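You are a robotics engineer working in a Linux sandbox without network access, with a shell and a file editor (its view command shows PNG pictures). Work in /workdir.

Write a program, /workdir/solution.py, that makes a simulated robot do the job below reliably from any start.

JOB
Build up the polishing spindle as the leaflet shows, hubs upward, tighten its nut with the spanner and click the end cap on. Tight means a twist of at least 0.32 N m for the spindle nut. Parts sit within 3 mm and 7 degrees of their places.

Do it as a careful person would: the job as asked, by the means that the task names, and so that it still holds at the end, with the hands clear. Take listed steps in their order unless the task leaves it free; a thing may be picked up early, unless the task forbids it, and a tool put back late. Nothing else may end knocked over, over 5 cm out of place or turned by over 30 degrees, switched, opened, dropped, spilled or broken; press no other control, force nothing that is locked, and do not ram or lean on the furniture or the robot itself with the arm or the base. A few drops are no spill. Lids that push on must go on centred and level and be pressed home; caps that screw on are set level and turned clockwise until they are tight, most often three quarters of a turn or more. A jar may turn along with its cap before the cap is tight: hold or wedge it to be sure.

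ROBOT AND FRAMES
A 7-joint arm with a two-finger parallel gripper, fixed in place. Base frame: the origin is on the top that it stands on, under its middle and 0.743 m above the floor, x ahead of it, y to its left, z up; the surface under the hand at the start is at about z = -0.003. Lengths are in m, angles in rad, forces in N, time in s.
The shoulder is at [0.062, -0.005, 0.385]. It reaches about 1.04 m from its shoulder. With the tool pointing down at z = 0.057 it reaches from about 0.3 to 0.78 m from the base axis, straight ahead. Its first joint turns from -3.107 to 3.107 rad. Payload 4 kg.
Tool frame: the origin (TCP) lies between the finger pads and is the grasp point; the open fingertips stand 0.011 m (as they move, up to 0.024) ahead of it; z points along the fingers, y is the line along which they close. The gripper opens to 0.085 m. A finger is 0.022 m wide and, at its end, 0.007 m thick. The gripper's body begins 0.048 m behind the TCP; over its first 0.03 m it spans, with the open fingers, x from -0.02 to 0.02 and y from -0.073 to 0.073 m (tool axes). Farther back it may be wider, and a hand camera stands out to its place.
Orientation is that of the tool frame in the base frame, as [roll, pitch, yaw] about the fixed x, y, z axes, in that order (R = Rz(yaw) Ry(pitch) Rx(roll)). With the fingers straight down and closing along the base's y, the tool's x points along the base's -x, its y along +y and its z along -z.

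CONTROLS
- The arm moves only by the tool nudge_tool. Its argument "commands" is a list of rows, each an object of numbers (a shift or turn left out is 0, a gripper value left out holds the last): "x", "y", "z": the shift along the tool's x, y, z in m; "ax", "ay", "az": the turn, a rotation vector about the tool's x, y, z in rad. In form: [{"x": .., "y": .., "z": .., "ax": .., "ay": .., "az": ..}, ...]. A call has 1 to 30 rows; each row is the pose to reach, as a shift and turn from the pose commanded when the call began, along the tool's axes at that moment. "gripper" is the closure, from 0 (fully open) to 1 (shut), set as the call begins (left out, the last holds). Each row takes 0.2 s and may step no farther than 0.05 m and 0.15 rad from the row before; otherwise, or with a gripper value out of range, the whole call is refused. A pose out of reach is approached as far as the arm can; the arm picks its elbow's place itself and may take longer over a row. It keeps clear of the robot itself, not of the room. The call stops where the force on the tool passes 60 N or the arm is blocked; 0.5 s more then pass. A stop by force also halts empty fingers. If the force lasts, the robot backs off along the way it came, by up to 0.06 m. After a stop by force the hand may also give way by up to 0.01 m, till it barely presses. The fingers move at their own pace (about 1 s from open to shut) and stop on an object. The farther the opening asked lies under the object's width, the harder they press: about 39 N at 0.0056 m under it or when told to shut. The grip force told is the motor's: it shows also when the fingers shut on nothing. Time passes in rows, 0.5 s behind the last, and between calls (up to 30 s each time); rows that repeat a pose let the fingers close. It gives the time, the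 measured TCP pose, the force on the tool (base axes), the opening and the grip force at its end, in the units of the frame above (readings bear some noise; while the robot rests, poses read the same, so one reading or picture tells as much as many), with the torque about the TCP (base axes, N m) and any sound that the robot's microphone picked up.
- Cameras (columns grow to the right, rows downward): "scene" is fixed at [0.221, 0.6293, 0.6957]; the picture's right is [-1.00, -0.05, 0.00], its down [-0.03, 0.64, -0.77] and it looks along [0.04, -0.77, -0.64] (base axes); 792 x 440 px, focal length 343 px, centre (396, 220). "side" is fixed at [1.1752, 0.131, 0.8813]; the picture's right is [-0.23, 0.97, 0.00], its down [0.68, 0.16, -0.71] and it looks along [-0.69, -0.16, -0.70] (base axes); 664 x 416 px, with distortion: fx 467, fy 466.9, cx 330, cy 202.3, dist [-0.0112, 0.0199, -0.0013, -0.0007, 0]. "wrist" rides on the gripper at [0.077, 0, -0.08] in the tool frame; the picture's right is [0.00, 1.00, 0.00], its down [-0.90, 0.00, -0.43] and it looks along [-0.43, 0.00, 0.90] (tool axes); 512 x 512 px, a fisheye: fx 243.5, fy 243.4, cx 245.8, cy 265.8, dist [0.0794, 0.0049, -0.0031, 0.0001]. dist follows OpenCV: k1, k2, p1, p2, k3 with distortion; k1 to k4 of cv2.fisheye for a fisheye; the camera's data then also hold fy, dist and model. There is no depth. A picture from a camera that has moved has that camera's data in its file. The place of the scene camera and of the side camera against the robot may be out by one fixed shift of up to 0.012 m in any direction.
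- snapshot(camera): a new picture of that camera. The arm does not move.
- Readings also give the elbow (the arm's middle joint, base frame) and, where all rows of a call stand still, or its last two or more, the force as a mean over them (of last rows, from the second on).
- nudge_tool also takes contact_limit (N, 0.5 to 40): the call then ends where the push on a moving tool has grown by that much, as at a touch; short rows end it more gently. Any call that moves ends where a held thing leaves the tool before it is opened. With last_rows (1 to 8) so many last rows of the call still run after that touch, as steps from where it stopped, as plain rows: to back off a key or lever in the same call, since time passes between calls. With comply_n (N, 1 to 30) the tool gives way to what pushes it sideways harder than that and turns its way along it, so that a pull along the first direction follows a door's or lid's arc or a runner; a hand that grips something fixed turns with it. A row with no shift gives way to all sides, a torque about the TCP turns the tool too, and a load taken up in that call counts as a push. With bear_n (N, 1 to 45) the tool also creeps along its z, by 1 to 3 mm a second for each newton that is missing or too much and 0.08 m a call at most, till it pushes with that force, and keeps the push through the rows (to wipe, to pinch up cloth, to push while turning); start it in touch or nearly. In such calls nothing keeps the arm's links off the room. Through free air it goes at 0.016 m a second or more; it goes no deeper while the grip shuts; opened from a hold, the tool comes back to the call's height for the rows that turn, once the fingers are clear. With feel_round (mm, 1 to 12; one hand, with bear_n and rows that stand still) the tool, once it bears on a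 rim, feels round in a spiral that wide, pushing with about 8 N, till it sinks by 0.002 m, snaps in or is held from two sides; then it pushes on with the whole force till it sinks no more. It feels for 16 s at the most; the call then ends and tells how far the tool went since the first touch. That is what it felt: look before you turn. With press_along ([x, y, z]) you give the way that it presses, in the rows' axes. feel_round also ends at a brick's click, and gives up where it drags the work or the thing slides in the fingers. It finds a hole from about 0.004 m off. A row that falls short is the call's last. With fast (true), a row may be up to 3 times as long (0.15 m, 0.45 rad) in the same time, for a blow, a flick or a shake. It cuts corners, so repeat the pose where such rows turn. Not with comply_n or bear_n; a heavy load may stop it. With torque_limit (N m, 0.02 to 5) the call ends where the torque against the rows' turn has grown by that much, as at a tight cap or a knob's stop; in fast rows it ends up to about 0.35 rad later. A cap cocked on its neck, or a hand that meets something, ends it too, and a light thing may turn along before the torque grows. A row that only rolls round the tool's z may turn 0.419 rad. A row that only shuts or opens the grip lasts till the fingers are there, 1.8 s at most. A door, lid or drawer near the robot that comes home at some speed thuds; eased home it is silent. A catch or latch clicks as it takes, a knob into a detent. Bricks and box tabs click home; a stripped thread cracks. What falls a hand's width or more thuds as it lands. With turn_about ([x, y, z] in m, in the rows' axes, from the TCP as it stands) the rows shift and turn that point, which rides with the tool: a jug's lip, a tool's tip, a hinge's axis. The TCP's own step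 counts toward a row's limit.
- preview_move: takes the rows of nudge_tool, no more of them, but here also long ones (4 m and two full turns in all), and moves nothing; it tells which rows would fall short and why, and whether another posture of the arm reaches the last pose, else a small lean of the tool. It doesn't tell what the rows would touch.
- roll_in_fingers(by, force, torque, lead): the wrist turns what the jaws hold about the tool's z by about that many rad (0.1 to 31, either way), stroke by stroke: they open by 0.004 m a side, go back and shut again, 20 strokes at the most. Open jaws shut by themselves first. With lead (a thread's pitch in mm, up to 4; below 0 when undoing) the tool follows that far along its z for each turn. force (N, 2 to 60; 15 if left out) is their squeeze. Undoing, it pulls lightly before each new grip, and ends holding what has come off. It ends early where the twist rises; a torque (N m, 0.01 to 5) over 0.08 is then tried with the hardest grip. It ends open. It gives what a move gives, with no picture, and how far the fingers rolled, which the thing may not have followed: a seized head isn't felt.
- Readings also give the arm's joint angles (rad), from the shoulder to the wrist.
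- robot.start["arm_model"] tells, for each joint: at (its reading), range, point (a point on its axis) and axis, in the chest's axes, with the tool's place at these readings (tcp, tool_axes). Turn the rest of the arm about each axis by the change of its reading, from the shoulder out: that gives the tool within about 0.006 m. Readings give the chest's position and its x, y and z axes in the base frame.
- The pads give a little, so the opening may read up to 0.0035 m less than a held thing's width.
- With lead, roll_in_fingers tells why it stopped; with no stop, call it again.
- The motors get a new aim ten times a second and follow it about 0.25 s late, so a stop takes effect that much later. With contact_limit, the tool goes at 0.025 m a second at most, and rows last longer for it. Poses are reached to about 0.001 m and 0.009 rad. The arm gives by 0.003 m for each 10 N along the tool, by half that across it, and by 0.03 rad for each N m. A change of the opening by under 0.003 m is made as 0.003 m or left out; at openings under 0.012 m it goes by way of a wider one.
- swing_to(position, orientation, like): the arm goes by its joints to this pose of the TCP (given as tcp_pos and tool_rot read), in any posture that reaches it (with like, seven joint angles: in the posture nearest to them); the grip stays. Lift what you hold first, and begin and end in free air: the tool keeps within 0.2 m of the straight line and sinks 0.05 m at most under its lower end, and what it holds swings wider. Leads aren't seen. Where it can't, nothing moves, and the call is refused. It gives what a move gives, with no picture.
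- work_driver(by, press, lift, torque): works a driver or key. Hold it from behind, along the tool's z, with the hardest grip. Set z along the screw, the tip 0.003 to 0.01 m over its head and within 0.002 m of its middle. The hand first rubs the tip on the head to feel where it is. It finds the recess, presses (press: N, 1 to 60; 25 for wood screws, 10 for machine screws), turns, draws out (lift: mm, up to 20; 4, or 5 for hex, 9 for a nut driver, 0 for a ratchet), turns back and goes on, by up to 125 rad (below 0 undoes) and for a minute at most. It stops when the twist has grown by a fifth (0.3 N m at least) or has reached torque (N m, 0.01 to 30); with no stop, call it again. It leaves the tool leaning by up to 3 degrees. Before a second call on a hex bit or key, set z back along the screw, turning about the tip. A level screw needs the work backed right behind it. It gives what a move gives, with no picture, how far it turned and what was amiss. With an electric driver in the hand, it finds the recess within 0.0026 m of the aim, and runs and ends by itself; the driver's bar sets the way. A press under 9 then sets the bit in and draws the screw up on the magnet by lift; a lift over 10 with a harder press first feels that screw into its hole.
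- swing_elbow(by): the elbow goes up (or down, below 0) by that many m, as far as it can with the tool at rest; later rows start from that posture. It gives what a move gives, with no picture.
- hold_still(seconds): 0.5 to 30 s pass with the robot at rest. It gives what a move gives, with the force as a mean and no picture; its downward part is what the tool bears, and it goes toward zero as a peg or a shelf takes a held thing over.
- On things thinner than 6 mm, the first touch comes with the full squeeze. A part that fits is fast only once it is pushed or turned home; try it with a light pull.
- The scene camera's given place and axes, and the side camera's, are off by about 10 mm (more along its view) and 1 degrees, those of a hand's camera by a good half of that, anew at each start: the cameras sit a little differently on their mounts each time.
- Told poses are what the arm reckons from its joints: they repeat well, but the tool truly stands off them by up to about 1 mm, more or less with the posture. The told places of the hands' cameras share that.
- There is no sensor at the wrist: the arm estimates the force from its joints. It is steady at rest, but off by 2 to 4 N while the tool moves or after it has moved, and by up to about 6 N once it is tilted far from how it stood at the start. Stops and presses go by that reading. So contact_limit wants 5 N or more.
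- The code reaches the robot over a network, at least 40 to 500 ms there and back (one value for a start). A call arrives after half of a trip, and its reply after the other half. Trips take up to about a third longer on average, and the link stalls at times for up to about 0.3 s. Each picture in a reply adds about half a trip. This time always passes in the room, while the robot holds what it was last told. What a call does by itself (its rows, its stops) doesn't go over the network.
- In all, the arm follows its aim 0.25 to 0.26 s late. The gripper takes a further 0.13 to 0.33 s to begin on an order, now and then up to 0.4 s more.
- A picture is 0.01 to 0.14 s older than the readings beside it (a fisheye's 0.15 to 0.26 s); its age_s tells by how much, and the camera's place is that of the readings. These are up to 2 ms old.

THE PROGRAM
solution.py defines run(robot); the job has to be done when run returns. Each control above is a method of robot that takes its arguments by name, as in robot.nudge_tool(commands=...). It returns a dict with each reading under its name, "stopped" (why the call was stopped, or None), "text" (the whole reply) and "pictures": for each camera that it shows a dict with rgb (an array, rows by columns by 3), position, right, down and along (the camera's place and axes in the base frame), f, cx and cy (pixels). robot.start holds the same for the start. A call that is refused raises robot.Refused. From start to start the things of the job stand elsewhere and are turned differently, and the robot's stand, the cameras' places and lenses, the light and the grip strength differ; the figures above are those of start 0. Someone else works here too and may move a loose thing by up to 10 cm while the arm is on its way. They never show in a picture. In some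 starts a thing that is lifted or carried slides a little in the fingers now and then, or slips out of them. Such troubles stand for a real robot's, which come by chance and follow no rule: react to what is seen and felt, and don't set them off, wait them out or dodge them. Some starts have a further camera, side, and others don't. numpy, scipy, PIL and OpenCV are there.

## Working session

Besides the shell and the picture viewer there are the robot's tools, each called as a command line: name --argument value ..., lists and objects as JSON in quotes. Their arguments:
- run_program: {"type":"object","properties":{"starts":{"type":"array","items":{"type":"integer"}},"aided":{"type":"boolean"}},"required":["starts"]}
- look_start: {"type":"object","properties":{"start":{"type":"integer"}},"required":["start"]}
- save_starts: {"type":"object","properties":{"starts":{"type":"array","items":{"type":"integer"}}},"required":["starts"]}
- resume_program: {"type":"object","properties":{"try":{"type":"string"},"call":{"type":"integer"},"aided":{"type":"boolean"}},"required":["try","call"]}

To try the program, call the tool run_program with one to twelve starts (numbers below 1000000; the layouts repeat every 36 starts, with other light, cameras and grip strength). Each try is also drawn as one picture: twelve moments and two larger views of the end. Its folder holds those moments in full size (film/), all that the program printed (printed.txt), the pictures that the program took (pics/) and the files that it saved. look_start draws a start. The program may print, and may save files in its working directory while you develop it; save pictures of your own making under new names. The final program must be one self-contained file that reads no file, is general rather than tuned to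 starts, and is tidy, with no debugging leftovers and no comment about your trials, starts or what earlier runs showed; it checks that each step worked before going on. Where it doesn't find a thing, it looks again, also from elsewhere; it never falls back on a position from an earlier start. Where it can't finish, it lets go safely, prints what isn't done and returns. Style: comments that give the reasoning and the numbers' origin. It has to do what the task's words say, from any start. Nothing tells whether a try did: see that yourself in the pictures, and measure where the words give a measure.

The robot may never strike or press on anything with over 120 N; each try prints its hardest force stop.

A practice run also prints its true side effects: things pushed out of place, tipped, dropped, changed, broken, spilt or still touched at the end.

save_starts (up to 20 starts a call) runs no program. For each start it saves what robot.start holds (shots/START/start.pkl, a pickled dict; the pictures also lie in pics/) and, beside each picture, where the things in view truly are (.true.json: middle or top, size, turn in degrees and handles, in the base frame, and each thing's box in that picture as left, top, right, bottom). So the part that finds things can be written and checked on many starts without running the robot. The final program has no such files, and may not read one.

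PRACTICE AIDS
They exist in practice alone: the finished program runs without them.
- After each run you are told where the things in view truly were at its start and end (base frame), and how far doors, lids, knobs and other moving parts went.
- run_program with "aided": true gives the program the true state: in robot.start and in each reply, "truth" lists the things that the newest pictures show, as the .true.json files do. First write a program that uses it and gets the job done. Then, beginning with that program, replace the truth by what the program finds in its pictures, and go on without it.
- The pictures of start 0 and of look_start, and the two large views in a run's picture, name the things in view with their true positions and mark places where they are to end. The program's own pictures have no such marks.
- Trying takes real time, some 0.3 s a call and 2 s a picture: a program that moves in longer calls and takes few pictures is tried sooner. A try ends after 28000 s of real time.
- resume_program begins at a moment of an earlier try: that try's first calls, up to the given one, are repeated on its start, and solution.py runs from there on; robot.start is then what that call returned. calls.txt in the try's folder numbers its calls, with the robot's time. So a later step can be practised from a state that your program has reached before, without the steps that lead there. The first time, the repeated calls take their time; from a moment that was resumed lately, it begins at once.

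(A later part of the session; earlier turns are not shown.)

run_program --starts '[242,245,246,251,252,253,254,255,256,257,258,259]'

```text
start 242: the program ran to its end; ended at 1409 s after 675 calls; force stops 0; side effects: spindle spanner was dropped, not set down; picture: runs/061_start242/film.png
truly, at the start (base frame, m): shaft collar middle [0.735, 0.412, 0.005], turned -91.0 degrees; flange middle [0.255, 0.452, 0.003], turned 164.0 degrees; felt wheel middle [0.676, 0.271, 0.013], turned 118.0 degrees; flange middle [0.364, 0.481, 0.003], turned 36.0 degrees; spacer middle [0.57, 0.459, 0.008], turned -29.0 degrees; flange middle [0.48, 0.46, 0.003], turned -25.0 degrees; brush wheel middle [0.433, 0.238, 0.013], turned -106.0 degrees; flange middle [0.196, 0.538, 0.003], turned 160.0 degrees; spacer middle [0.232, 0.324, 0.008], turned -115.0 degrees; flange middle [0.659, 0.444, 0.003], turned 66.0 degrees; mop wheel middle [0.195, 0.159, 0.013], turned -110.0 degrees; flange middle [0.552, 0.304, 0.003], turned 83.0 degrees; thrust washer middle [0.105, 0.477, 0.003], turned -157.0 degrees; spindle nut middle [0.175, 0.363, 0.004], turned -23.0 degrees; end cap middle [0.313, 0.307, 0.008], turned 29.0 degrees
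truly, at the end (base frame, m): shaft collar middle [0.408, 0.345, 0.035], turned -40.0 degrees; flange middle [0.408, 0.345, 0.21], turned 143.0 degrees; felt wheel middle [0.408, 0.345, 0.064], turned 99.0 degrees; flange middle [0.409, 0.345, 0.146], turned 17.0 degrees; spacer middle [0.408, 0.345, 0.096], turned -49.0 degrees; flange middle [0.408, 0.345, 0.082], turned -54.0 degrees; brush wheel middle [0.408, 0.345, 0.128], turned -115.0 degrees; flange middle [0.408, 0.345, 0.173], turned 134.0 degrees; spacer middle [0.408, 0.346, 0.16], turned -100.0 degrees; flange middle [0.408, 0.345, 0.045], turned 102.0 degrees; mop wheel middle [0.408, 0.345, 0.191], turned -159.0 degrees; flange middle [0.408, 0.345, 0.109], turned 95.0 degrees; thrust washer middle [0.408, 0.345, 0.218], turned 161.0 degrees; spindle nut middle [0.408, 0.345, 0.228], turned -90.0 degrees; end cap middle [0.408, 0.345, 0.247], turned 59.0 degrees; leaflet middle [0.57, 0.003, 0.131], turned 176.0 degrees
259 Trying to put on the flange (step 11): it slipped out of the fingers.
416 Trying to tighten the nut: it slipped out of the fingers.
440 Trying to tighten the nut: it slipped out of the fingers.
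510 Trying to tighten the nut: it slipped out of the fingers.
571 Trying to tighten the nut: the spanner has shifted in the fingers.
572 Trying to tighten the nut: it slipped out of the fingers.
675 The spindle is built up.

start 245: the program ran to its end; ended at 1063 s after 535 calls; force stops 0; side effects: none; picture: runs/061_start245/film.png
truly, at the start (base frame, m): shaft collar middle [0.929, -0.041, 0.001], turned 15.0 degrees; flange middle [0.447, 0.01, 0.0], turned -88.0 degrees; felt wheel middle [0.864, -0.289, 0.009], turned -77.0 degrees; flange middle [0.435, -0.152, 0.0], turned -61.0 degrees; spacer middle [0.547, -0.287, 0.004], turned -111.0 degrees; flange middle [0.748, -0.104, 0.0], turned 101.0 degrees; brush wheel middle [0.709, -0.216, 0.009], turned -170.0 degrees; flange middle [0.313, -0.18, 0.0], turned -60.0 degrees; spacer middle [0.596, -0.028, 0.004], turned 81.0 degrees; flange middle [0.669, -0.09, 0.0], turned -82.0 degrees; mop wheel middle [0.357, -0.302, 0.009], turned 174.0 degrees; flange middle [0.354, -0.074, 0.0], turned -113.0 degrees; thrust washer middle [0.226, -0.25, -0.001], turned 123.0 degrees; spindle nut middle [0.472, -0.315, 0.0], turned 16.0 degrees; end cap middle [0.525, -0.04, 0.005], turned -2.0 degrees
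truly, at the end (base frame, m): shaft collar middle [0.54, -0.149, 0.031], turned -54.0 degrees; flange middle [0.54, -0.149, 0.142], turned -114.0 degrees; felt wheel middle [0.54, -0.15, 0.06], turned -121.0 degrees; flange middle [0.54, -0.149, 0.105], turned -56.0 degrees; spacer middle [0.54, -0.15, 0.092], turned -80.0 degrees; flange middle [0.54, -0.15, 0.042], turned 64.0 degrees; brush wheel middle [0.54, -0.149, 0.124], turned 170.0 degrees; flange middle [0.54, -0.15, 0.169], turned 0.0 degrees; spacer middle [0.54, -0.15, 0.156], turned 62.0 degrees; flange middle [0.54, -0.15, 0.079], turned -109.0 degrees; mop wheel middle [0.54, -0.149, 0.188], turned -145.0 degrees; flange middle [0.54, -0.15, 0.206], turned -83.0 degrees; thrust washer middle [0.54, -0.15, 0.215], turned -178.0 degrees; spindle nut middle [0.54, -0.15, 0.224], turned -55.0 degrees; end cap middle [0.54, -0.15, 0.243], turned -12.0 degrees; leaflet middle [0.655, -0.516, 0.128], turned -175.0 degrees
222 Trying to put on the flange (step 9): the flange does not stand where it was seen.
535 The spindle is built up.

start 246: the program ran to its end; ended at 1055 s after 527 calls; force stops 0; side effects: none; picture: runs/061_start246/film.png
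truly, at the start (base frame, m): shaft collar middle [0.563, 0.158, -0.001], turned 114.0 degrees; flange middle [0.549, 0.437, -0.003], turned 27.0 degrees; felt wheel middle [0.832, 0.205, 0.007], turned -107.0 degrees; flange middle [0.47, 0.42, -0.003], turned -98.0 degrees; spacer middle [0.866, 0.346, 0.002], turned 143.0 degrees; flange middle [0.732, 0.359, -0.003], turned -43.0 degrees; brush wheel middle [0.706, 0.217, 0.007], turned 175.0 degrees; flange middle [0.315, 0.318, -0.003], turned 93.0 degrees; spacer middle [0.156, 0.467, 0.002], turned 55.0 degrees; flange middle [0.597, 0.32, -0.003], turned -82.0 degrees; mop wheel middle [0.346, 0.187, 0.007], turned -110.0 degrees; flange middle [0.456, 0.142, -0.003], turned -179.0 degrees; thrust washer middle [0.31, 0.436, -0.003], turned 26.0 degrees; spindle nut middle [0.224, 0.188, -0.002], turned 114.0 degrees; end cap middle [0.436, 0.338, 0.002], turned 83.0 degrees
truly, at the end (base frame, m): shaft collar middle [0.497, 0.27, 0.029], turned 151.0 degrees; flange middle [0.496, 0.27, 0.076], turned 38.0 degrees; felt wheel middle [0.497, 0.27, 0.058], turned -58.0 degrees; flange middle [0.497, 0.269, 0.14], turned -132.0 degrees; spacer middle [0.497, 0.27, 0.09], turned 163.0 degrees; flange middle [0.496, 0.269, 0.039], turned -13.0 degrees; brush wheel middle [0.497, 0.269, 0.122], turned -144.0 degrees; flange middle [0.497, 0.269, 0.204], turned 52.0 degrees; spacer middle [0.497, 0.27, 0.154], turned 35.0 degrees; flange middle [0.497, 0.27, 0.103], turned -71.0 degrees; mop wheel middle [0.497, 0.269, 0.185], turned -133.0 degrees; flange middle [0.497, 0.27, 0.167], turned -179.0 degrees; thrust washer middle [0.497, 0.27, 0.212], turned 7.0 degrees; spindle nut middle [0.497, 0.269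, 0.222], turned 110.0 degrees; end cap middle [0.497, 0.269, 0.241], turned 94.0 degrees; leaflet middle [0.746, -0.063, 0.125], turned -176.0 degrees
527 The spindle is built up.

start 251: the program ran to its end; ended at 1156 s after 541 calls; force stops 0; side effects: none; picture: runs/061_start251/film.png
truly, at the start (base frame, m): shaft collar middle [0.686, 0.283, 0.002], turned 173.0 degrees; flange middle [0.569, 0.318, 0.001], turned 166.0 degrees; felt wheel middle [0.862, 0.2, 0.01], turned 166.0 degrees; flange middle [0.413, 0.265, 0.001], turned 177.0 degrees; spacer middle [0.67, 0.138, 0.005], turned -73.0 degrees; flange middle [0.512, 0.026, 0.001], turned 8.0 degrees; brush wheel middle [0.778, 0.018, 0.01], turned 55.0 degrees; flange middle [0.29, 0.273, 0.001], turned 0.0 degrees; spacer middle [0.427, 0.206, 0.005], turned 167.0 degrees; flange middle [0.728, 0.207, 0.001], turned -21.0 degrees; mop wheel middle [0.388, 0.071, 0.01], turned 161.0 degrees; flange middle [0.646, 0.204, 0.001], turned -23.0 degrees; thrust washer middle [0.353, 0.304, 0.0], turned -118.0 degrees; spindle nut middle [0.468, 0.268, 0.001], turned -117.0 degrees; end cap middle [0.511, 0.256, 0.006], turned 179.0 degrees
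truly, at the end (base frame, m): shaft collar middle [0.528, 0.151, 0.032], turned -146.0 degrees; flange middle [0.527, 0.151, 0.107], turned 136.0 degrees; felt wheel middle [0.527, 0.151, 0.061], turned -164.0 degrees; flange middle [0.527, 0.151, 0.17], turned 167.0 degrees; spacer middle [0.528, 0.151, 0.093], turned -82.0 degrees; flange middle [0.527, 0.151, 0.144], turned 48.0 degrees; brush wheel middle [0.527, 0.151, 0.125], turned 43.0 degrees; flange middle [0.527, 0.151, 0.207], turned -40.0 degrees; spacer middle [0.527, 0.151, 0.157], turned 167.0 degrees; flange middle [0.528, 0.151, 0.043], turned -49.0 degrees; mop wheel middle [0.527, 0.151, 0.189], turned 151.0 degrees; flange middle [0.528, 0.151, 0.08], turned -13.0 degrees; thrust washer middle [0.527, 0.151, 0.216], turned -148.0 degrees; spindle nut middle [0.527, 0.151, 0.225], turned 61.0 degrees; end cap middle [0.527, 0.151, 0.244], turned 140.0 degrees; leaflet middle [0.712, -0.21, 0.129], turned 164.0 degrees
541 The spindle is built up.

start 252: the program ran to its end; ended at 1295 s after 555 calls; force stops 0; side effects: none; picture: runs/061_start252/film.png
truly, at the start (base frame, m): shaft collar middle [0.659, -0.069, 0.003], turned 132.0 degrees; flange middle [0.595, -0.012, 0.001], turned 62.0 degrees; felt wheel middle [0.647, 0.081, 0.011], turned -141.0 degrees; flange middle [0.357, 0.146, 0.001], turned 112.0 degrees; spacer middle [0.79, -0.134, 0.006], turned -130.0 degrees; flange middle [0.545, 0.182, 0.001], turned 144.0 degrees; brush wheel middle [0.536, -0.124, 0.011], turned 42.0 degrees; flange middle [0.194, 0.146, 0.001], turned 159.0 degrees; spacer middle [0.32, 0.236, 0.006], turned 6.0 degrees; flange middle [0.389, -0.089, 0.001],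 turned 172.0 degrees; mop wheel middle [0.228, -0.003, 0.011], turned -122.0 degrees; flange middle [0.523, 0.099, 0.001], turned -124.0 degrees; thrust washer middle [0.318, 0.051, 0.001], turned 163.0 degrees; spindle nut middle [0.345, 0.385, 0.002], turned 162.0 degrees; end cap middle [0.4, 0.197, 0.006], turned 102.0 degrees; leaflet middle [0.445, -0.403, 0.129], turned 146.0 degrees
truly, at the end (base frame, m): shaft collar middle [0.434, 0.042, 0.033], turned -7.0 degrees; flange middle [0.434, 0.042, 0.043], turned -106.0 degrees; felt wheel middle [0.434, 0.042, 0.062], turned -172.0 degrees; flange middle [0.434, 0.042, 0.171], turned 73.0 degrees; spacer middle [0.435, 0.042, 0.094], turned -151.0 degrees; flange middle [0.434, 0.042, 0.08], turned 100.0 degrees; brush wheel middle [0.434, 0.042, 0.126], turned 42.0 degrees; flange middle [0.434, 0.042, 0.208], turned -162.0 degrees; spacer middle [0.434, 0.042, 0.158], turned -15.0 degrees; flange middle [0.434, 0.042, 0.144], turned -99.0 degrees; mop wheel middle [0.434, 0.042, 0.189], turned -92.0 degrees; flange middle [0.434, 0.042, 0.107], turned -135.0 degrees; thrust washer middle [0.434, 0.042, 0.216], turned 162.0 degrees; spindle nut middle [0.434, 0.042, 0.226], turned 70.0 degrees; end cap middle [0.434, 0.042, 0.245], turned 82.0 degrees
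555 The spindle is built up.

start 253: the program ran to its end; ended at 977 s after 481 calls; force stops 0; side effects: none; picture: runs/061_start253/film.png
truly, at the start (base frame, m): shaft collar middle [0.722, -0.416, 0.003], turned 160.0 degrees; flange middle [0.744, -0.215, 0.001], turned 122.0 degrees; felt wheel middle [0.783, -0.574, 0.011], turned -75.0 degrees; flange middle [0.423, -0.115, 0.001], turned -158.0 degrees; spacer middle [0.522, -0.453, 0.006], turned -39.0 degrees; flange middle [0.815, -0.333, 0.001], turned -29.0 degrees; brush wheel middle [0.591, -0.381, 0.011], turned -69.0 degrees; flange middle [0.637, -0.092, 0.001], turned -50.0 degrees; spacer middle [0.413, -0.003, 0.006], turned -50.0 degrees; flange middle [0.687, -0.154, 0.001], turned 114.0 degrees; mop wheel middle [0.326, -0.036, 0.011], turned -131.0 degrees; flange middle [0.359, -0.238, 0.001], turned -152.0 degrees; thrust washer middle [0.528, 0.075, 0.001], turned -70.0 degrees; spindle nut middle [0.488, -0.092, 0.001], turned -65.0 degrees; end cap middle [0.495, -0.03, 0.006], turned -27.0 degrees
truly, at the end (base frame, m): shaft collar middle [0.527, -0.209, 0.033], turned 130.0 degrees; flange middle [0.527, -0.209, 0.08], turned 89.0 degrees; felt wheel middle [0.527, -0.209, 0.062], turned -105.0 degrees; flange middle [0.527, -0.209, 0.208], turned -140.0 degrees; spacer middle [0.527, -0.209, 0.093], turned -46.0 degrees; flange middle [0.527, -0.209, 0.043], turned -72.0 degrees; brush wheel middle [0.527, -0.208, 0.125], turned -78.0 degrees; flange middle [0.527, -0.209, 0.144], turned -81.0 degrees; spacer middle [0.527, -0.209, 0.157], turned -31.0 degrees; flange middle [0.527, -0.209, 0.107], turned 95.0 degrees; mop wheel middle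 [0.527, -0.209, 0.189], turned -107.0 degrees; flange middle [0.527, -0.209, 0.171], turned -114.0 degrees; thrust washer middle [0.527, -0.209, 0.216], turned -89.0 degrees; spindle nut middle [0.527, -0.209, 0.225], turned -49.0 degrees; end cap middle [0.527, -0.209, 0.245], turned -37.0 degrees
481 The spindle is built up.

start 254: the program ran to its end; ended at 1545 s after 701 calls; force stops 0; side effects: none; picture: runs/061_start254/film.png
truly, at the start (base frame, m): shaft collar middle [0.764, -0.058, -0.001], turned -32.0 degrees; flange middle [0.578, -0.039, -0.003], turned 40.0 degrees; felt wheel middle [0.842, -0.139, 0.007], turned 134.0 degrees; flange middle [0.362, -0.075, -0.003], turned -23.0 degrees; spacer middle [0.597, 0.128, 0.002], turned 99.0 degrees; flange middle [0.454, -0.138, -0.003], turned 130.0 degrees; brush wheel middle [0.676, -0.228, 0.007], turned -33.0 degrees; flange middle [0.389, 0.199, -0.003], turned -136.0 degrees; spacer middle [0.589, 0.058, 0.002], turned -167.0 degrees; flange middle [0.649, 0.023, -0.003], turned -125.0 degrees; mop wheel middle [0.29, 0.085, 0.007], turned -81.0 degrees; flange middle [0.535, -0.151, -0.003], turned 48.0 degrees; thrust washer middle [0.476, 0.17, -0.003], turned -18.0 degrees; spindle nut middle [0.389, 0.287, -0.003], turned -45.0 degrees; end cap middle [0.56, 0.095, 0.002], turned 34.0 degrees
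truly, at the end (base frame, m): shaft collar middle [0.466, -0.008, 0.029], turned -142.0 degrees; flange middle [0.466, -0.008, 0.076], turned 60.0 degrees; felt wheel middle [0.466, -0.008, 0.058], turned 109.0 degrees; flange middle [0.466, -0.008, 0.204], turned -33.0 degrees; spacer middle [0.466, -0.008, 0.09], turned 77.0 degrees; flange middle [0.466, -0.008, 0.14], turned 0.0 degrees; brush wheel middle [0.466, -0.008, 0.121], turned -53.0 degrees; flange middle [0.466, -0.008, 0.167], turned -155.0 degrees; spacer middle [0.466, -0.008, 0.153], turned 174.0 degrees; flange middle [0.466, -0.008, 0.039], turned -176.0 degrees; mop wheel middle [0.466, -0.007, 0.185], turned -91.0 degrees; flange middle [0.466, -0.008, 0.103], turned 54.0 degrees; thrust washer middle [0.466, -0.008, 0.212], turned -31.0 degrees; spindle nut middle [0.466, -0.008, 0.221], turned -39.0 degrees; end cap middle [0.466, -0.008, 0.241], turned -6.0 degrees
534 Trying to put on the thrust washer (step 14): the thrust washer does not stand where it was seen.
701 The spindle is built up.

start 255: the program ran to its end; ended at 1377 s after 568 calls; force stops 0; side effects: none; picture: runs/061_start255/film.png
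truly, at the start (base frame, m): shaft collar middle [0.376, -0.062, 0.005], turned 160.0 degrees; flange middle [0.402, 0.187, 0.004], turned -75.0 degrees; felt wheel middle [0.254, 0.151, 0.013], turned 22.0 degrees; flange middle [0.681, -0.118, 0.004], turned 47.0 degrees; spacer middle [0.27, -0.041, 0.008], turned 129.0 degrees; flange middle [0.555, -0.03, 0.004], turned 97.0 degrees; brush wheel middle [0.392, 0.061, 0.013], turned 176.0 degrees; flange middle [0.836, 0.028, 0.004], turned 51.0 degrees; spacer middle [0.685, 0.24, 0.008], turned 150.0 degrees; flange middle [0.552, 0.245, 0.004], turned -93.0 degrees; mop wheel middle [0.716, 0.148, 0.013], turned 11.0 degrees; flange middle [0.666, 0.029, 0.004], turned -149.0 degrees; thrust washer middle [0.741, 0.253, 0.003], turned -112.0 degrees; spindle nut middle [0.593, -0.092, 0.004], turned -155.0 degrees; end cap middle [0.626, -0.041, 0.009], turned -76.0 degrees
truly, at the end (base frame, m): shaft collar middle [0.533, 0.095, 0.035], turned 161.0 degrees; flange middle [0.533, 0.094, 0.211], turned -84.0 degrees; felt wheel middle [0.533, 0.095, 0.064], turned -36.0 degrees; flange middle [0.533, 0.095, 0.083], turned 77.0 degrees; spacer middle [0.533, 0.094, 0.16], turned 161.0 degrees; flange middle [0.533, 0.095, 0.174], turned 116.0 degrees; brush wheel middle [0.534, 0.095, 0.128], turned -164.0 degrees; flange middle [0.533, 0.095, 0.046], turned 81.0 degrees; spacer middle [0.534, 0.094, 0.096], turned 91.0 degrees; flange middle [0.533, 0.094, 0.147], turned -151.0 degrees; mop wheel middle [0.533, 0.094, 0.192], turned 31.0 degrees; flange middle [0.533, 0.094, 0.11], turned -119.0 degrees; thrust washer middle [0.533, 0.095, 0.219], turned -92.0 degrees; spindle nut middle [0.533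, 0.095, 0.228], turned -161.0 degrees; end cap middle [0.533, 0.095, 0.248], turned -46.0 degrees
260 Trying to put on the spacer (step 10): the fingers did not get hold of the spacer.
567 The spindle is built up.

start 256: the program ran to its end; ended at 1295 s after 590 calls; force stops 0; side effects: none; picture: runs/061_start256/film.png
truly, at the start (base frame, m): shaft collar middle [0.855, 0.201, 0.003], turned 88.0 degrees; flange middle [0.524, 0.279, 0.001], turned -131.0 degrees; felt wheel middle [0.646, 0.246, 0.011], turned 173.0 degrees; flange middle [0.447, 0.05, 0.001], turned 99.0 degrees; spacer middle [0.775, 0.221, 0.006], turned -96.0 degrees; flange middle [0.56, 0.126, 0.001], turned -128.0 degrees; brush wheel middle [0.688, 0.075, 0.011], turned 158.0 degrees; flange middle [0.299, 0.289, 0.001], turned 156.0 degrees; spacer middle [0.546, 0.348, 0.006], turned 50.0 degrees; flange middle [0.392, 0.268, 0.001], turned -77.0 degrees; mop wheel middle [0.297, 0.171, 0.011], turned -10.0 degrees; flange middle [0.398, 0.187, 0.001], turned -103.0 degrees; thrust washer middle [0.231, 0.334, 0.001], turned 103.0 degrees; spindle nut middle [0.404, 0.335, 0.001], turned -114.0 degrees; end cap middle [0.317, -0.025, 0.006], turned -169.0 degrees
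truly, at the end (base frame, m): shaft collar middle [0.479, 0.169, 0.033], turned 20.0 degrees; flange middle [0.479, 0.169, 0.043], turned -165.0 degrees; felt wheel middle [0.48, 0.169, 0.062], turned 143.0 degrees; flange middle [0.479, 0.169, 0.144], turned 114.0 degrees; spacer middle [0.48, 0.169, 0.093], turned -56.0 degrees; flange middle [0.479, 0.169, 0.08], turned -138.0 degrees; brush wheel middle [0.479, 0.169, 0.125], turned 150.0 degrees; flange middle [0.479, 0.169, 0.208], turned 155.0 degrees; spacer middle [0.48, 0.169, 0.157], turned 60.0 degrees; flange middle [0.48, 0.169, 0.107], turned -95.0 degrees; mop wheel middle [0.48, 0.169, 0.189], turned -41.0 degrees; flange middle [0.48, 0.169, 0.171], turned -123.0 degrees; thrust washer middle [0.479, 0.169, 0.216], turned 102.0 degrees; spindle nut middle [0.479, 0.169, 0.225], turned -150.0 degrees; end cap middle [0.479, 0.169, 0.245], turned -29.0 degrees
589 The spindle is built up.

start 257: the program ran to its end; ended at 1139 s after 561 calls; force stops 0; side effects: none; picture: runs/061_start257/film.png
truly, at the start (base frame, m): shaft collar middle [0.716, -0.036, -0.003], turned 124.0 degrees; flange middle [0.663, 0.057, -0.005], turned -62.0 degrees; felt wheel middle [0.713, -0.225, 0.005], turned -60.0 degrees; flange middle [0.489, 0.255, -0.005], turned -122.0 degrees; spacer middle [0.564, -0.061, 0.0], turned -69.0 degrees; flange middle [0.824, -0.013, -0.005], turned -11.0 degrees; brush wheel middle [0.472, -0.149, 0.005], turned -80.0 degrees; flange middle [0.353, 0.216, -0.005], turned 53.0 degrees; spacer middle [0.346, -0.083, 0.0], turned 144.0 degrees; flange middle [0.537, 0.07, -0.005], turned -33.0 degrees; mop wheel middle [0.306, 0.08, 0.005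], turned 166.0 degrees; flange middle [0.284, 0.392, -0.005], turned -21.0 degrees; thrust washer middle [0.554, 0.192, -0.005], turned -157.0 degrees; spindle nut middle [0.207, 0.147, -0.004], turned 133.0 degrees; end cap middle [0.42, -0.052, 0.0], turned -106.0 degrees
truly, at the end (base frame, m): shaft collar middle [0.461, 0.029, 0.027], turned 153.0 degrees; flange middle [0.461, 0.029, 0.074], turned -42.0 degrees; felt wheel middle [0.462, 0.029, 0.056], turned -11.0 degrees; flange middle [0.461, 0.029, 0.101], turned -122.0 degrees; spacer middle [0.462, 0.029, 0.088], turned -30.0 degrees; flange middle [0.462, 0.029, 0.037], turned 33.0 degrees; brush wheel middle [0.462, 0.029, 0.12], turned -79.0 degrees; flange middle [0.461, 0.029, 0.202], turned 34.0 degrees; spacer middle [0.461, 0.029, 0.152], turned 158.0 degrees; flange middle [0.462, 0.029, 0.138], turned -24.0 degrees; mop wheel middle [0.462, 0.029, 0.184], turned 131.0 degrees; flange middle [0.461, 0.029, 0.165], turned -82.0 degrees; thrust washer middle [0.461, 0.029, 0.211], turned 164.0 degrees; spindle nut middle [0.462, 0.029, 0.22], turned 160.0 degrees; end cap middle [0.462, 0.029, 0.239], turned 73.0 degrees
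560 The spindle is built up.

start 258: the program ran to its end; ended at 1008 s after 461 calls; force stops 0; side effects: none; picture: runs/061_start258/film.png
truly, at the start (base frame, m): shaft collar middle [0.699, -0.236, 0.001], turned 4.0 degrees; flange middle [0.678, 0.069, 0.0], turned 148.0 degrees; felt wheel middle [0.891, -0.281, 0.009], turned -41.0 degrees; flange middle [0.633, -0.015, 0.0], turned 74.0 degrees; spacer middle [0.669, -0.147, 0.004], turned 43.0 degrees; flange middle [0.714, -0.072, 0.0], turned 3.0 degrees; brush wheel middle [0.545, -0.188, 0.009], turned 30.0 degrees; flange middle [0.455, 0.25, 0.0], turned 113.0 degrees; spacer middle [0.235, 0.137, 0.004], turned -98.0 degrees; flange middle [0.392, 0.094, 0.0], turned -79.0 degrees; mop wheel middle [0.301, 0.008, 0.009], turned -63.0 degrees; flange middle [0.314, 0.171, 0.0], turned -129.0 degrees; thrust washer middle [0.478, 0.163, -0.001], turned 86.0 degrees; spindle nut middle [0.343, 0.232, 0.0], turned 116.0 degrees; end cap middle [0.558, 0.14, 0.005], turned 46.0 degrees
truly, at the end (base frame, m): shaft collar middle [0.5, -0.011, 0.031], turned 8.0 degrees; flange middle [0.5, -0.011, 0.079], turned 116.0 degrees; felt wheel middle [0.499, -0.011, 0.06], turned -76.0 degrees; flange middle [0.5, -0.011, 0.106], turned 45.0 degrees; spacer middle [0.5, -0.011, 0.092], turned 35.0 degrees; flange middle [0.5, -0.011, 0.042], turned -28.0 degrees; brush wheel middle [0.5, -0.011, 0.124], turned 32.0 degrees; flange middle [0.499, -0.012, 0.143], turned 92.0 degrees; spacer middle [0.499, -0.012, 0.156], turned -59.0 degrees; flange middle [0.5, -0.011, 0.169], turned -72.0 degrees; mop wheel middle [0.5, -0.011, 0.188], turned -23.0 degrees; flange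 middle [0.499, -0.012, 0.206], turned -128.0 degrees; thrust washer middle [0.5, -0.011, 0.215], turned 63.0 degrees; spindle nut middle [0.499, -0.011, 0.224], turned 120.0 degrees; end cap middle [0.499, -0.011, 0.243], turned 24.0 degrees; leaflet middle [0.407, -0.359, 0.128], turned 149.0 degrees
461 The spindle is built up.

start 259: the program ran to its end; ended at 1077 s after 530 calls; force stops 0; side effects: none; picture: runs/061_start259/film.png
truly, at the start (base frame, m): shaft collar middle [0.525, -0.059, -0.001], turned -7.0 degrees; flange middle [0.337, -0.217, -0.003], turned -63.0 degrees; felt wheel middle [0.762, -0.466, 0.007], turned -171.0 degrees; flange middle [0.427, 0.061, -0.003], turned 131.0 degrees; spacer middle [0.578, -0.278, 0.002], turned -26.0 degrees; flange middle [0.841, -0.377, -0.003], turned 179.0 degrees; brush wheel middle [0.514, -0.367, 0.007], turned 32.0 degrees; flange middle [0.376, 0.151, -0.003], turned 96.0 degrees; spacer middle [0.228, -0.018, 0.002], turned -145.0 degrees; flange middle [0.639, -0.155, -0.003], turned -41.0 degrees; mop wheel middle [0.283, -0.126, 0.007], turned 46.0 degrees; flange middle [0.377, -0.056, -0.003], turned -132.0 degrees; thrust washer middle [0.332, 0.08, -0.003], turned -10.0 degrees; spindle nut middle [0.333, 0.018, -0.002], turned 32.0 degrees; end cap middle [0.376, -0.271, 0.002], turned -36.0 degrees
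truly, at the end (base frame, m): shaft collar middle [0.454, -0.175, 0.029], turned 162.0 degrees; flange middle [0.454, -0.175, 0.14], turned -65.0 degrees; felt wheel middle [0.454, -0.176, 0.058], turned 159.0 degrees; flange middle [0.454, -0.175, 0.103], turned 130.0 degrees; spacer middle [0.454, -0.175, 0.09], turned -46.0 degrees; flange middle [0.454, -0.176, 0.039], turned 139.0 degrees; brush wheel middle [0.454, -0.175, 0.122], turned 32.0 degrees; flange middle [0.454, -0.175, 0.167], turned 54.0 degrees; spacer middle [0.454, -0.175, 0.153], turned 164.0 degrees; flange middle [0.454, -0.176, 0.076], turned -68.0 degrees; mop wheel middle [0.454, -0.175, 0.185], turned 17.0 degrees; flange middle [0.454, -0.175, 0.204], turned -141.0 degrees; thrust washer middle [0.454, -0.175, 0.212], turned -50.0 degrees; spindle nut middle [0.454, -0.175, 0.222], turned 180.0 degrees; end cap middle [0.454, -0.175, 0.241], turned 14.0 degrees
530 The spindle is built up.
```

```bash
cd /workdir && cat src/70_spanner.py
```

```text
# ---------------------------------------------------------------- the spanner

# The rise of the twist that counts as tight. Readings are off by up to 0.6 N m (4 N on a lever
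# of 0.1 m, and the torque's own error), which leaves more than the 0.32 N m asked for.
TIGHT = 1.0
# Places of the slot against the nut: clear of the tip, in sight of the nut, just off it, and on it.
CLEAR, BEFORE, OFF, ON = np.array([[-0.05, 0, 0.06], [-0.045, 0, 0.012], [-0.028, 0, 0], [-0.002, 0, 0]])
# Grips of the handle: headings against the ring's bearing, leans, and places along it.
WORKING_GRIPS = ([np.pi], [0.3, 0.5, 0.7, 0.85], [BALANCE, 0.004, 0.016])
ANY_GRIPS = ([0, np.pi], [0.0, 0.4, 0.8], [-0.05, BALANCE, 0.03, 0.07])
HANDLE_WIDTH, AJAR = 0.018, 0.036      # the jaws' opening on the handle and round it


class SpannerHand:
    """Takes the spanner up and lays it down. In the hand, its open end points the way the camera looks.

    While it is held, slot and axes tell its pose in tool axes, and gripped holds the same as they
    were at first, after the point between the pads. side is -1 if it has been turned over."""

    def __init__(self, arm, room, eyes):
        self.arm, self.room, self.eyes = arm, room, eyes
        self.held = False
        self.gripped = self.slot = self.axes = self.side = None
        self.rest_shift = np.zeros(3)       # how far the rest has been moved

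    @property
    def middle(self):
        return self.slot - self.axes @ (SLOT * [1, self.side, 1])

    def slot_axes(self, side):
        return self.axes @ about(2, np.pi + side * SLOT_ANGLE)

    def balls(self):
        x = np.linspace(-0.1, 0.1, 11)
        return np.column_stack([self.middle + np.outer(x, self.axes[:, 0]), np.where(x < -0.07, 0.024, 0.017)])

    def follow_slot(self):
        """Look how the spanner has tipped or slid between the pads. Gives the picture."""
        arm, view = self.arm, self.eyes.picture()
        pivot, first_slot, first_axes = self.gripped
        for reach in (0.015, 0.003):
            fits = []
            for side in (1, -1):
                axes = arm.axes @ self.slot_axes(side)
                way = arm.place + arm.axes @ self.slot - view.place
                outline = tuple(points @ axes.T for points in head_outline())
                fits += [(view.match(view.place + far * way, outline, reach), far * length(way), side) for far in (1, 0.94, 1.06)]
            match, distance, side = max(fits, key=lambda fit: quality(fit[0]))
            if quality(match) < 0.35:
                raise Trouble("the spanner has shifted in the fingers")
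            self.side = side
            self.slot = (view.place + view.ray(match.pixel) * distance / match.size - arm.place) @ arm.axes
            # Being held at its balance, it sinks as a whole; it tips only when its end is pushed up.
            sunk = min((self.slot - first_slot) @ first_axes[:, 2], 0) * first_axes[:, 2]
            old, new = first_slot - pivot, self.slot - sunk - pivot
            self.axes = turn(np.cross(old, new) / (old @ new)) @ first_axes
        return view

    def check_place(self, lying):
        if quality(self.eyes.picture().match(lying.middle, handle_outline(lying.way), 0.005)) < 0.35:
            raise Trouble("the spanner is not where it was seen")

    def handle_grips(self, lying, choices):
        """Places and axes of the tool for these grips, the points of the handle that they take, and their costs."""
        headings, leans, along = (a.ravel() for a in np.meshgrid(*choices))
        R = hand_axes(lying.way + headings, leans)
        points = lying.middle + np.outer(along, level(lying.way))
        # The fingertips reach 8 mm under the handle's middle, which is still over the rest's spine.
        depth = min(0.008, lying.middle[2] - self.room.z)
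        p = points - depth * UP - turned(R, pad_point(leans, HANDLE_WIDTH))
        return p, R, points, 5 * np.abs(leans - 0.42) + 40 * np.abs(along - BALANCE)

    def bar_grips(self):
        """Places and axes of the tool for gripping an end of one of the rest's crossbars."""
        rest = self.room.rest
        sides, bars, leans = (a.ravel() for a in np.meshgrid([1, -1], [BAR, -BAR], [0.7, 0.9]))
        headings = rest.way + sides * np.pi / 2
        R = hand_axes(headings, leans)
        return (at_height(rest.middle, self.room.z + 0.002) + np.outer(bars, level(rest.way))
                - (BAR_END - 0.002) * level(headings) - turned(R, pad_point(leans, BAR_WIDTH))), R

    def grips(self, lying):
        """Plans for the working grip, and the places, axes, ways out and points of the handle that they index."""
        room = self.room
        p, R, points, cost = self.handle_grips(lying, WORKING_GRIPS)
        out = 0.02 * UP - 0.03 * R[:, :, 2]
        plans = room.plans(self.arm.joints, [(p + share * out, R) for share in (1, 0.5, 0)],
                           hand_balls(AJAR) + [0, 0, 0, 0.006], room.solids(room.spanner), cost)
        return plans, list(zip(p, R, out, points))

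    # -------- sliding it over the bench

    def slide(self, shifts, with_rest):
        """Slide the spanner by one of these shifts: on its rest, or else by any place of its handle."""
        arm, room, lying = self.arm, self.room, self.room.spanner
        p, R = self.bar_grips() if with_rest else self.handle_grips(lying, ANY_GRIPS)[:2]
        grip, shift = (a.ravel() for a in np.indices((len(p), len(shifts))))
        p, R, shifts = p[grip], R[grip], np.array(shifts)[shift]
        out = 0.03 * (UP - R[:, :, 2])
        poses = [(place, R) for place in (p + out, p, p + shifts / 2, p + shifts, p + shifts + out)]
        cost = 5 * length(shifts) + 20 * apart(p, lying.middle)
        arm.jaws(AJAR)
        index = travel(arm, room, room.plans(arm.joints, poses, hand_balls(AJAR), room.solids(lying), cost)).index
        p, R, out, shift = p[index], R[index], out[index], shifts[index]
        self.check_place(lying)
        arm.line(p + 0.5 * out, R)
        arm.line(p, step=0.003, contact_limit=7)
        arm.jaws(0)
        gripped = abs(arm.opening - (BAR_WIDTH if with_rest else HANDLE_WIDTH)) < 0.004
        try:
            if gripped:
                arm.shift(shift + 0.002 * UP, step=0.005, contact_limit=15)
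        finally:
            shift = at_height(arm.place - p, 0) * gripped
            room.spanner = lying._replace(middle=lying.middle + shift)
            if with_rest:
                room.rest, self.rest_shift = room.rest._replace(middle=room.rest.middle + shift), self.rest_shift + shift
        arm.jaws(AJAR)
        arm.shift(out)
        if not gripped:
            raise Trouble("the fingers did not get a hold to slide the spanner by")

    def bring_into_reach(self):
        """Slide the spanner over bare bench to where it is easy to grip."""
        room, lying = self.room, self.room.spanner
        with_rest = room.on_rest(lying)
        half = 0.035 if with_rest else 0.018
        footprint = box_of_balls((-0.125, 0.125), (-half, half), (0, 0), 0.018) + [0, 0, 0, 0.005]

        def cost_of_grip(shift):
            way = lying.middle + np.linspace(0, shift, 12)
            balls = placed(footprint, way, about(2, lying.way)[None]).reshape(-1, 1, 4)
            # It may touch things where it lies, but must move away from them.
            overlap = np.maximum(-gaps(balls, room.solids(lying)), 0).reshape(len(way), -1).sum(1)
            if np.diff(overlap).max() > 0.002 or overlap[-1] > 0 or room.inside_bench(way[-1]) < 0.07:
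                return np.inf
            return min([plan.cost for plan in self.grips(lying._replace(middle=way[-1]))[0]], default=np.inf)

        shifts = np.vstack([circle(radius, 24)[0] for radius in np.linspace(0.06, 0.31, 6)])
        costs = np.array([cost_of_grip(shift) for shift in shifts])
        if np.isinf(costs).all():
            raise Trouble("the spanner cannot be brought into reach")
        self.slide(shifts[costs < max(4, costs.min() + 1)], with_rest)

    def return_rest(self):
        """Slide the rest back to where it stood, if it had to be moved; a little short, as room is scarce there."""
        if length(self.rest_shift) > 0.02:
            self.eyes.find_spanner()
            self.slide([self.rest_shift * (0.008 / length(self.rest_shift) - 1)], True)
        if length(self.rest_shift) > 0.02:
            raise Trouble("the rest did not slide all the way")

    # -------- up and down

    def ways_down(self, p, R):
        """Plans and poses from free air to just over a pose in which the spanner lies. Its end may
        be under the stand's plate, so that the way has a level stretch."""
        room = self.room
        shifts = np.vstack([np.zeros(3)] + [circle(radius, 12)[0] for radius in (0.04, 0.08, 0.12, 0.16)])
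        poses = [(p + share * shifts + height * UP, np.tile(R, (len(shifts), 1, 1))) for share, height in
                 ((1, 0.16), (1, 0.125), (1, 0.09), (1, 0.055), (1, 0.02), (0.6, 0.02), (0.3, 0.02), (0, 0.02))]
        # The spanner has room where it lay, even if its outline of balls has not.
        lack = max(0.004 - room.hand_gap(*poses[-1], self.balls(), room.solids())[0], 0)
        balls = np.vstack([hand_balls(0.02), self.balls() - [0, 0, 0, lack]])
        cost = 10 * length(shifts) + 20 * np.maximum(0.04 - room.inside_bench(p + shifts), 0)
        return room.plans(self.arm.joints, poses, balls, room.solids(), cost, haste=1), poses

    def take(self):
        arm, room = self.arm, self.room
        self.eyes.find_spanner()
        if not self.grips(room.spanner)[0]:
            self.bring_into_reach()
            self.eyes.find_spanner()
        lying = room.spanner
        plans, choices = self.grips(lying)
        arm.jaws(AJAR)
        p, R, out, point = choices[travel(arm, room, plans).index]
        self.check_place(lying)

        arm.line(p + 0.018 * UP, R)
        # Sight does not tell its height, so the other one is tried as well.
        for rise in (0, (ON_BENCH + ON_REST) - 2 * (lying.middle[2] - room.z)):
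            arm.line(p + rise * UP, R, step=0.003, contact_limit=8)
            arm.jaws(0)
            if abs(arm.opening - HANDLE_WIDTH) < 0.004:
                break
            arm.jaws(AJAR)
        else:
            arm.line(p + out, R)
            raise Trouble("the fingers did not get hold of the spanner")
        self.held, room.spanner = True, None
        self.side, self.axes = 1, R.T @ about(2, lying.way)
        self.slot = (lying.middle - p) @ R + self.axes @ SLOT
        self.gripped = ((point - p) @ R, self.slot, self.axes)
        plans, poses = self.ways_down(p, R)
        if not plans:
            raise Trouble("there is no room to lift the spanner")
        for places, _ in (poses[-1], poses[4], poses[0]):
            arm.line(places[plans[0].index], R, step=0.012)

    def lay_down(self):
        """Lay the spanner on its rest, which bears it as well a little askew or toward the ring.
        If there is no way to that, a bare place will do."""
        arm, room, rest = self.arm, self.room, self.room.rest
        places = [rest._replace(middle=rest.middle + give * level(rest.way), way=rest.way + skew)
                  for skew in (0, 0.12, -0.12) for give in (0, 0.01, 0.02)]
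        places += [rest._replace(middle=spot + ON_BENCH * UP, way=bearing(-spot) + skew)
                   for spot in room.free_spots(rest.middle, 0.15)[:3] for skew in (0, 1, -1)]
        for lying in places:
            R = about(2, lying.way) @ self.axes.T
            p = lying.middle - R @ self.middle
            plans, poses = self.ways_down(p, R)
            if plans:
                break
        index = travel(arm, room, plans, self.balls()).index
        arm.line(poses[4][0][index], R, step=0.012)
        arm.line(poses[-1][0][index], step=0.005, contact_limit=12)
        arm.line(p - 0.004 * UP, R, step=0.003, contact_limit=7)
        arm.jaws(AJAR)
        self.held, room.spanner = False, lying
        arm.shift(0.02 * UP)
        arm.shift(-0.04 * R[:, 2])

    def is_away(self):
        self.eyes.find_spanner()
        return self.room.on_rest(self.room.spanner)

    def put_away(self):
        if not self.held:
            if self.is_away():
                return
            self.take()
        self.follow_slot()
        self.lay_down()
        if not self.is_away():
            raise Trouble("it does not lie on its rest")


class Tightener(SpannerHand):
    """Works on the nut with the spanner's open end."""

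    def __init__(self, arm, room, eyes):
        super().__init__(arm, room, eyes)
        self.tight, self.misses = False, 0
        self.nut_top = self.corner = None       # corner is the bearing of one of its corners

    def see_nut(self, view, near):
        """Find the nut's place, and that corner whose bearing is nearest to a given one."""
        top = self.room.spindle + NUT_TOP * UP
        match, flat = match_seated_nut(view, top)
        self.nut_top = view.on_level(match.pixel, top[2])
        self.corner = near + wrap(flat + np.pi / 6 - near, np.pi / 3)

    def at_nut(self, direction, offset, skew=0.0):
        """The tool's pose with the slot opening in a direction, at an offset (in its own axes) from
        the nut, and then turned by skew about the tip of its right jaw."""
        axes = self.slot_axes(self.side)
        R = about(2, direction + skew) @ axes.T
        # The jaws pass 2 mm over the washer.
        tip = self.nut_top - 0.0035 * UP + about(2, direction) @ (offset + JAW_TIP)
        return tip - R @ (self.slot + axes @ JAW_TIP), R

    def face_nut(self):
        """Bring the slot before one of the nut's corners and look at both. Gives the angle that
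        the arm has room to pull through."""
        arm, room = self.arm, self.room
        for _ in range(3):
            self.nut_top = room.spindle + NUT_TOP * UP
            corners, pulls = (a.ravel() for a in np.meshgrid(self.corner + np.arange(6) * np.pi / 3, [0.7, 0.45, 0.25]))
            poses = [self.at_nut(corners, CLEAR)]
            poses += [self.at_nut(corners + angle, ON) for angle in (0.5, 0, -0.6 * pulls, -pulls - 0.15)]
            cost = 3 * np.max([room.fall_risk(p) for p, _ in poses], 0) - 4 * pulls
            plans = room.plans(arm.joints, poses, hand_balls(arm.opening), room.solids(), cost, haste=1)
            index = travel(arm, room, plans, self.balls()).index
            self.follow_slot()
            arm.line(*self.at_nut(corners[index], BEFORE), step=0.01)
            self.see_nut(self.follow_slot(), corners[index])
            if abs(self.corner - corners[index]) < 0.15:
                break
        return pulls[index]

    def engage(self):
        """The slot has less play than the arm has error. So it comes in askew, lays the leading
        jaw's tip against its flat and swings straight, which takes the other jaw past its corner.
        Tells whether it is home."""
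        arm, mouth = self.arm, -0.015      # the tip is then 2.5 mm past the nut's corner
        press = (0.002, 0, 0.001, 0.003)[self.misses % 4]      # too much of it turns a loose nut aside
        if not arm.line(*self.at_nut(self.corner, OFF, 0.35), step=0.008):
            raise Trouble("the spanner does not reach the nut from this side")
        idle = arm.force
        way = [([x, -0.003, 0], 0.35) for x in np.linspace(OFF[0], mouth, 6)]
        way += [([mouth, y, 0], 0.35) for y in np.linspace(-0.002, press, 5)]
        way += [([mouth, press, 0], skew) for skew in np.linspace(0.35, 0, 10)]
        way += [([mouth + 0.002, press / 2, 0], 0)] * 2
        # A wiggle lets it slide home though the nut's angle is known only to 3 degrees.
        way += [([x, 0, 0], 0.06 * np.sin(n)) for n, x in enumerate(np.linspace(mouth + 0.002, ON[0], 20))]
        arrived = arm.through([self.at_nut(self.corner, *step) for step in way], contact_limit=14)
        # Jaws that butt against the nut are 10 mm short, for which the arm pushes with over 14 N.
        return arrived and (idle - arm.force) @ level(self.corner) < 7

    def twist(self):
        """What the tool feels, as a torque about the spindle."""
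        return np.cross(self.arm.place - self.nut_top, self.arm.force)[2] + self.arm.reply["ft_torque"][2]

    def come_off(self):
        """Jaws under a twist cling to the nut, so they are first eased back into their play."""
        arm, aim = self.arm, self.at_nut(self.corner, ON)[0]
        standing = self.corner + wrap(bearing(arm.place - self.nut_top) - bearing(aim - self.nut_top))
        for ease in (1.1, 1.6, 0.6, 2, 1.1):
            self.corner = standing + ease * SLOT_PLAY
            arm.line(*self.at_nut(self.corner, ON), rest=1)
            if arm.line(*self.at_nut(self.corner, OFF), step=0.004, contact_limit=10):
                break

    def stroke(self):
        """Put the open end on the nut, pull clockwise until it is tight, and come off again."""
        arm, pull = self.arm, self.face_nut()
        if self.engage():
            going, twists = True, [self.twist()]
            while going and not self.tight and 0.02 * len(twists) < pull:
                self.corner -= 0.02
                going = arm.line(*self.at_nut(self.corner, ON), rest=2)
                self.tight = self.twist() - np.median(twists) > TIGHT
                twists.append(self.twist())
            self.come_off()
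        else:
            self.misses += 1
            arm.line(*self.at_nut(self.corner, OFF), step=0.005)
        arm.line(*self.at_nut(self.corner, CLEAR), step=0.005)

    def tighten(self):
        if self.tight:
            return
        # A look at the nut beforehand spares carrying the spanner round it.
        self.see_nut(self.eyes.look(self.room.spindle + NUT_TOP * UP, 0.15, bearing(self.arm.axes[:, 0]), 0.45), 0)
        self.take()
        for _ in range(20):
            self.stroke()
            if self.tight:
                return
        raise Trouble("the spanner met no resistance")
```

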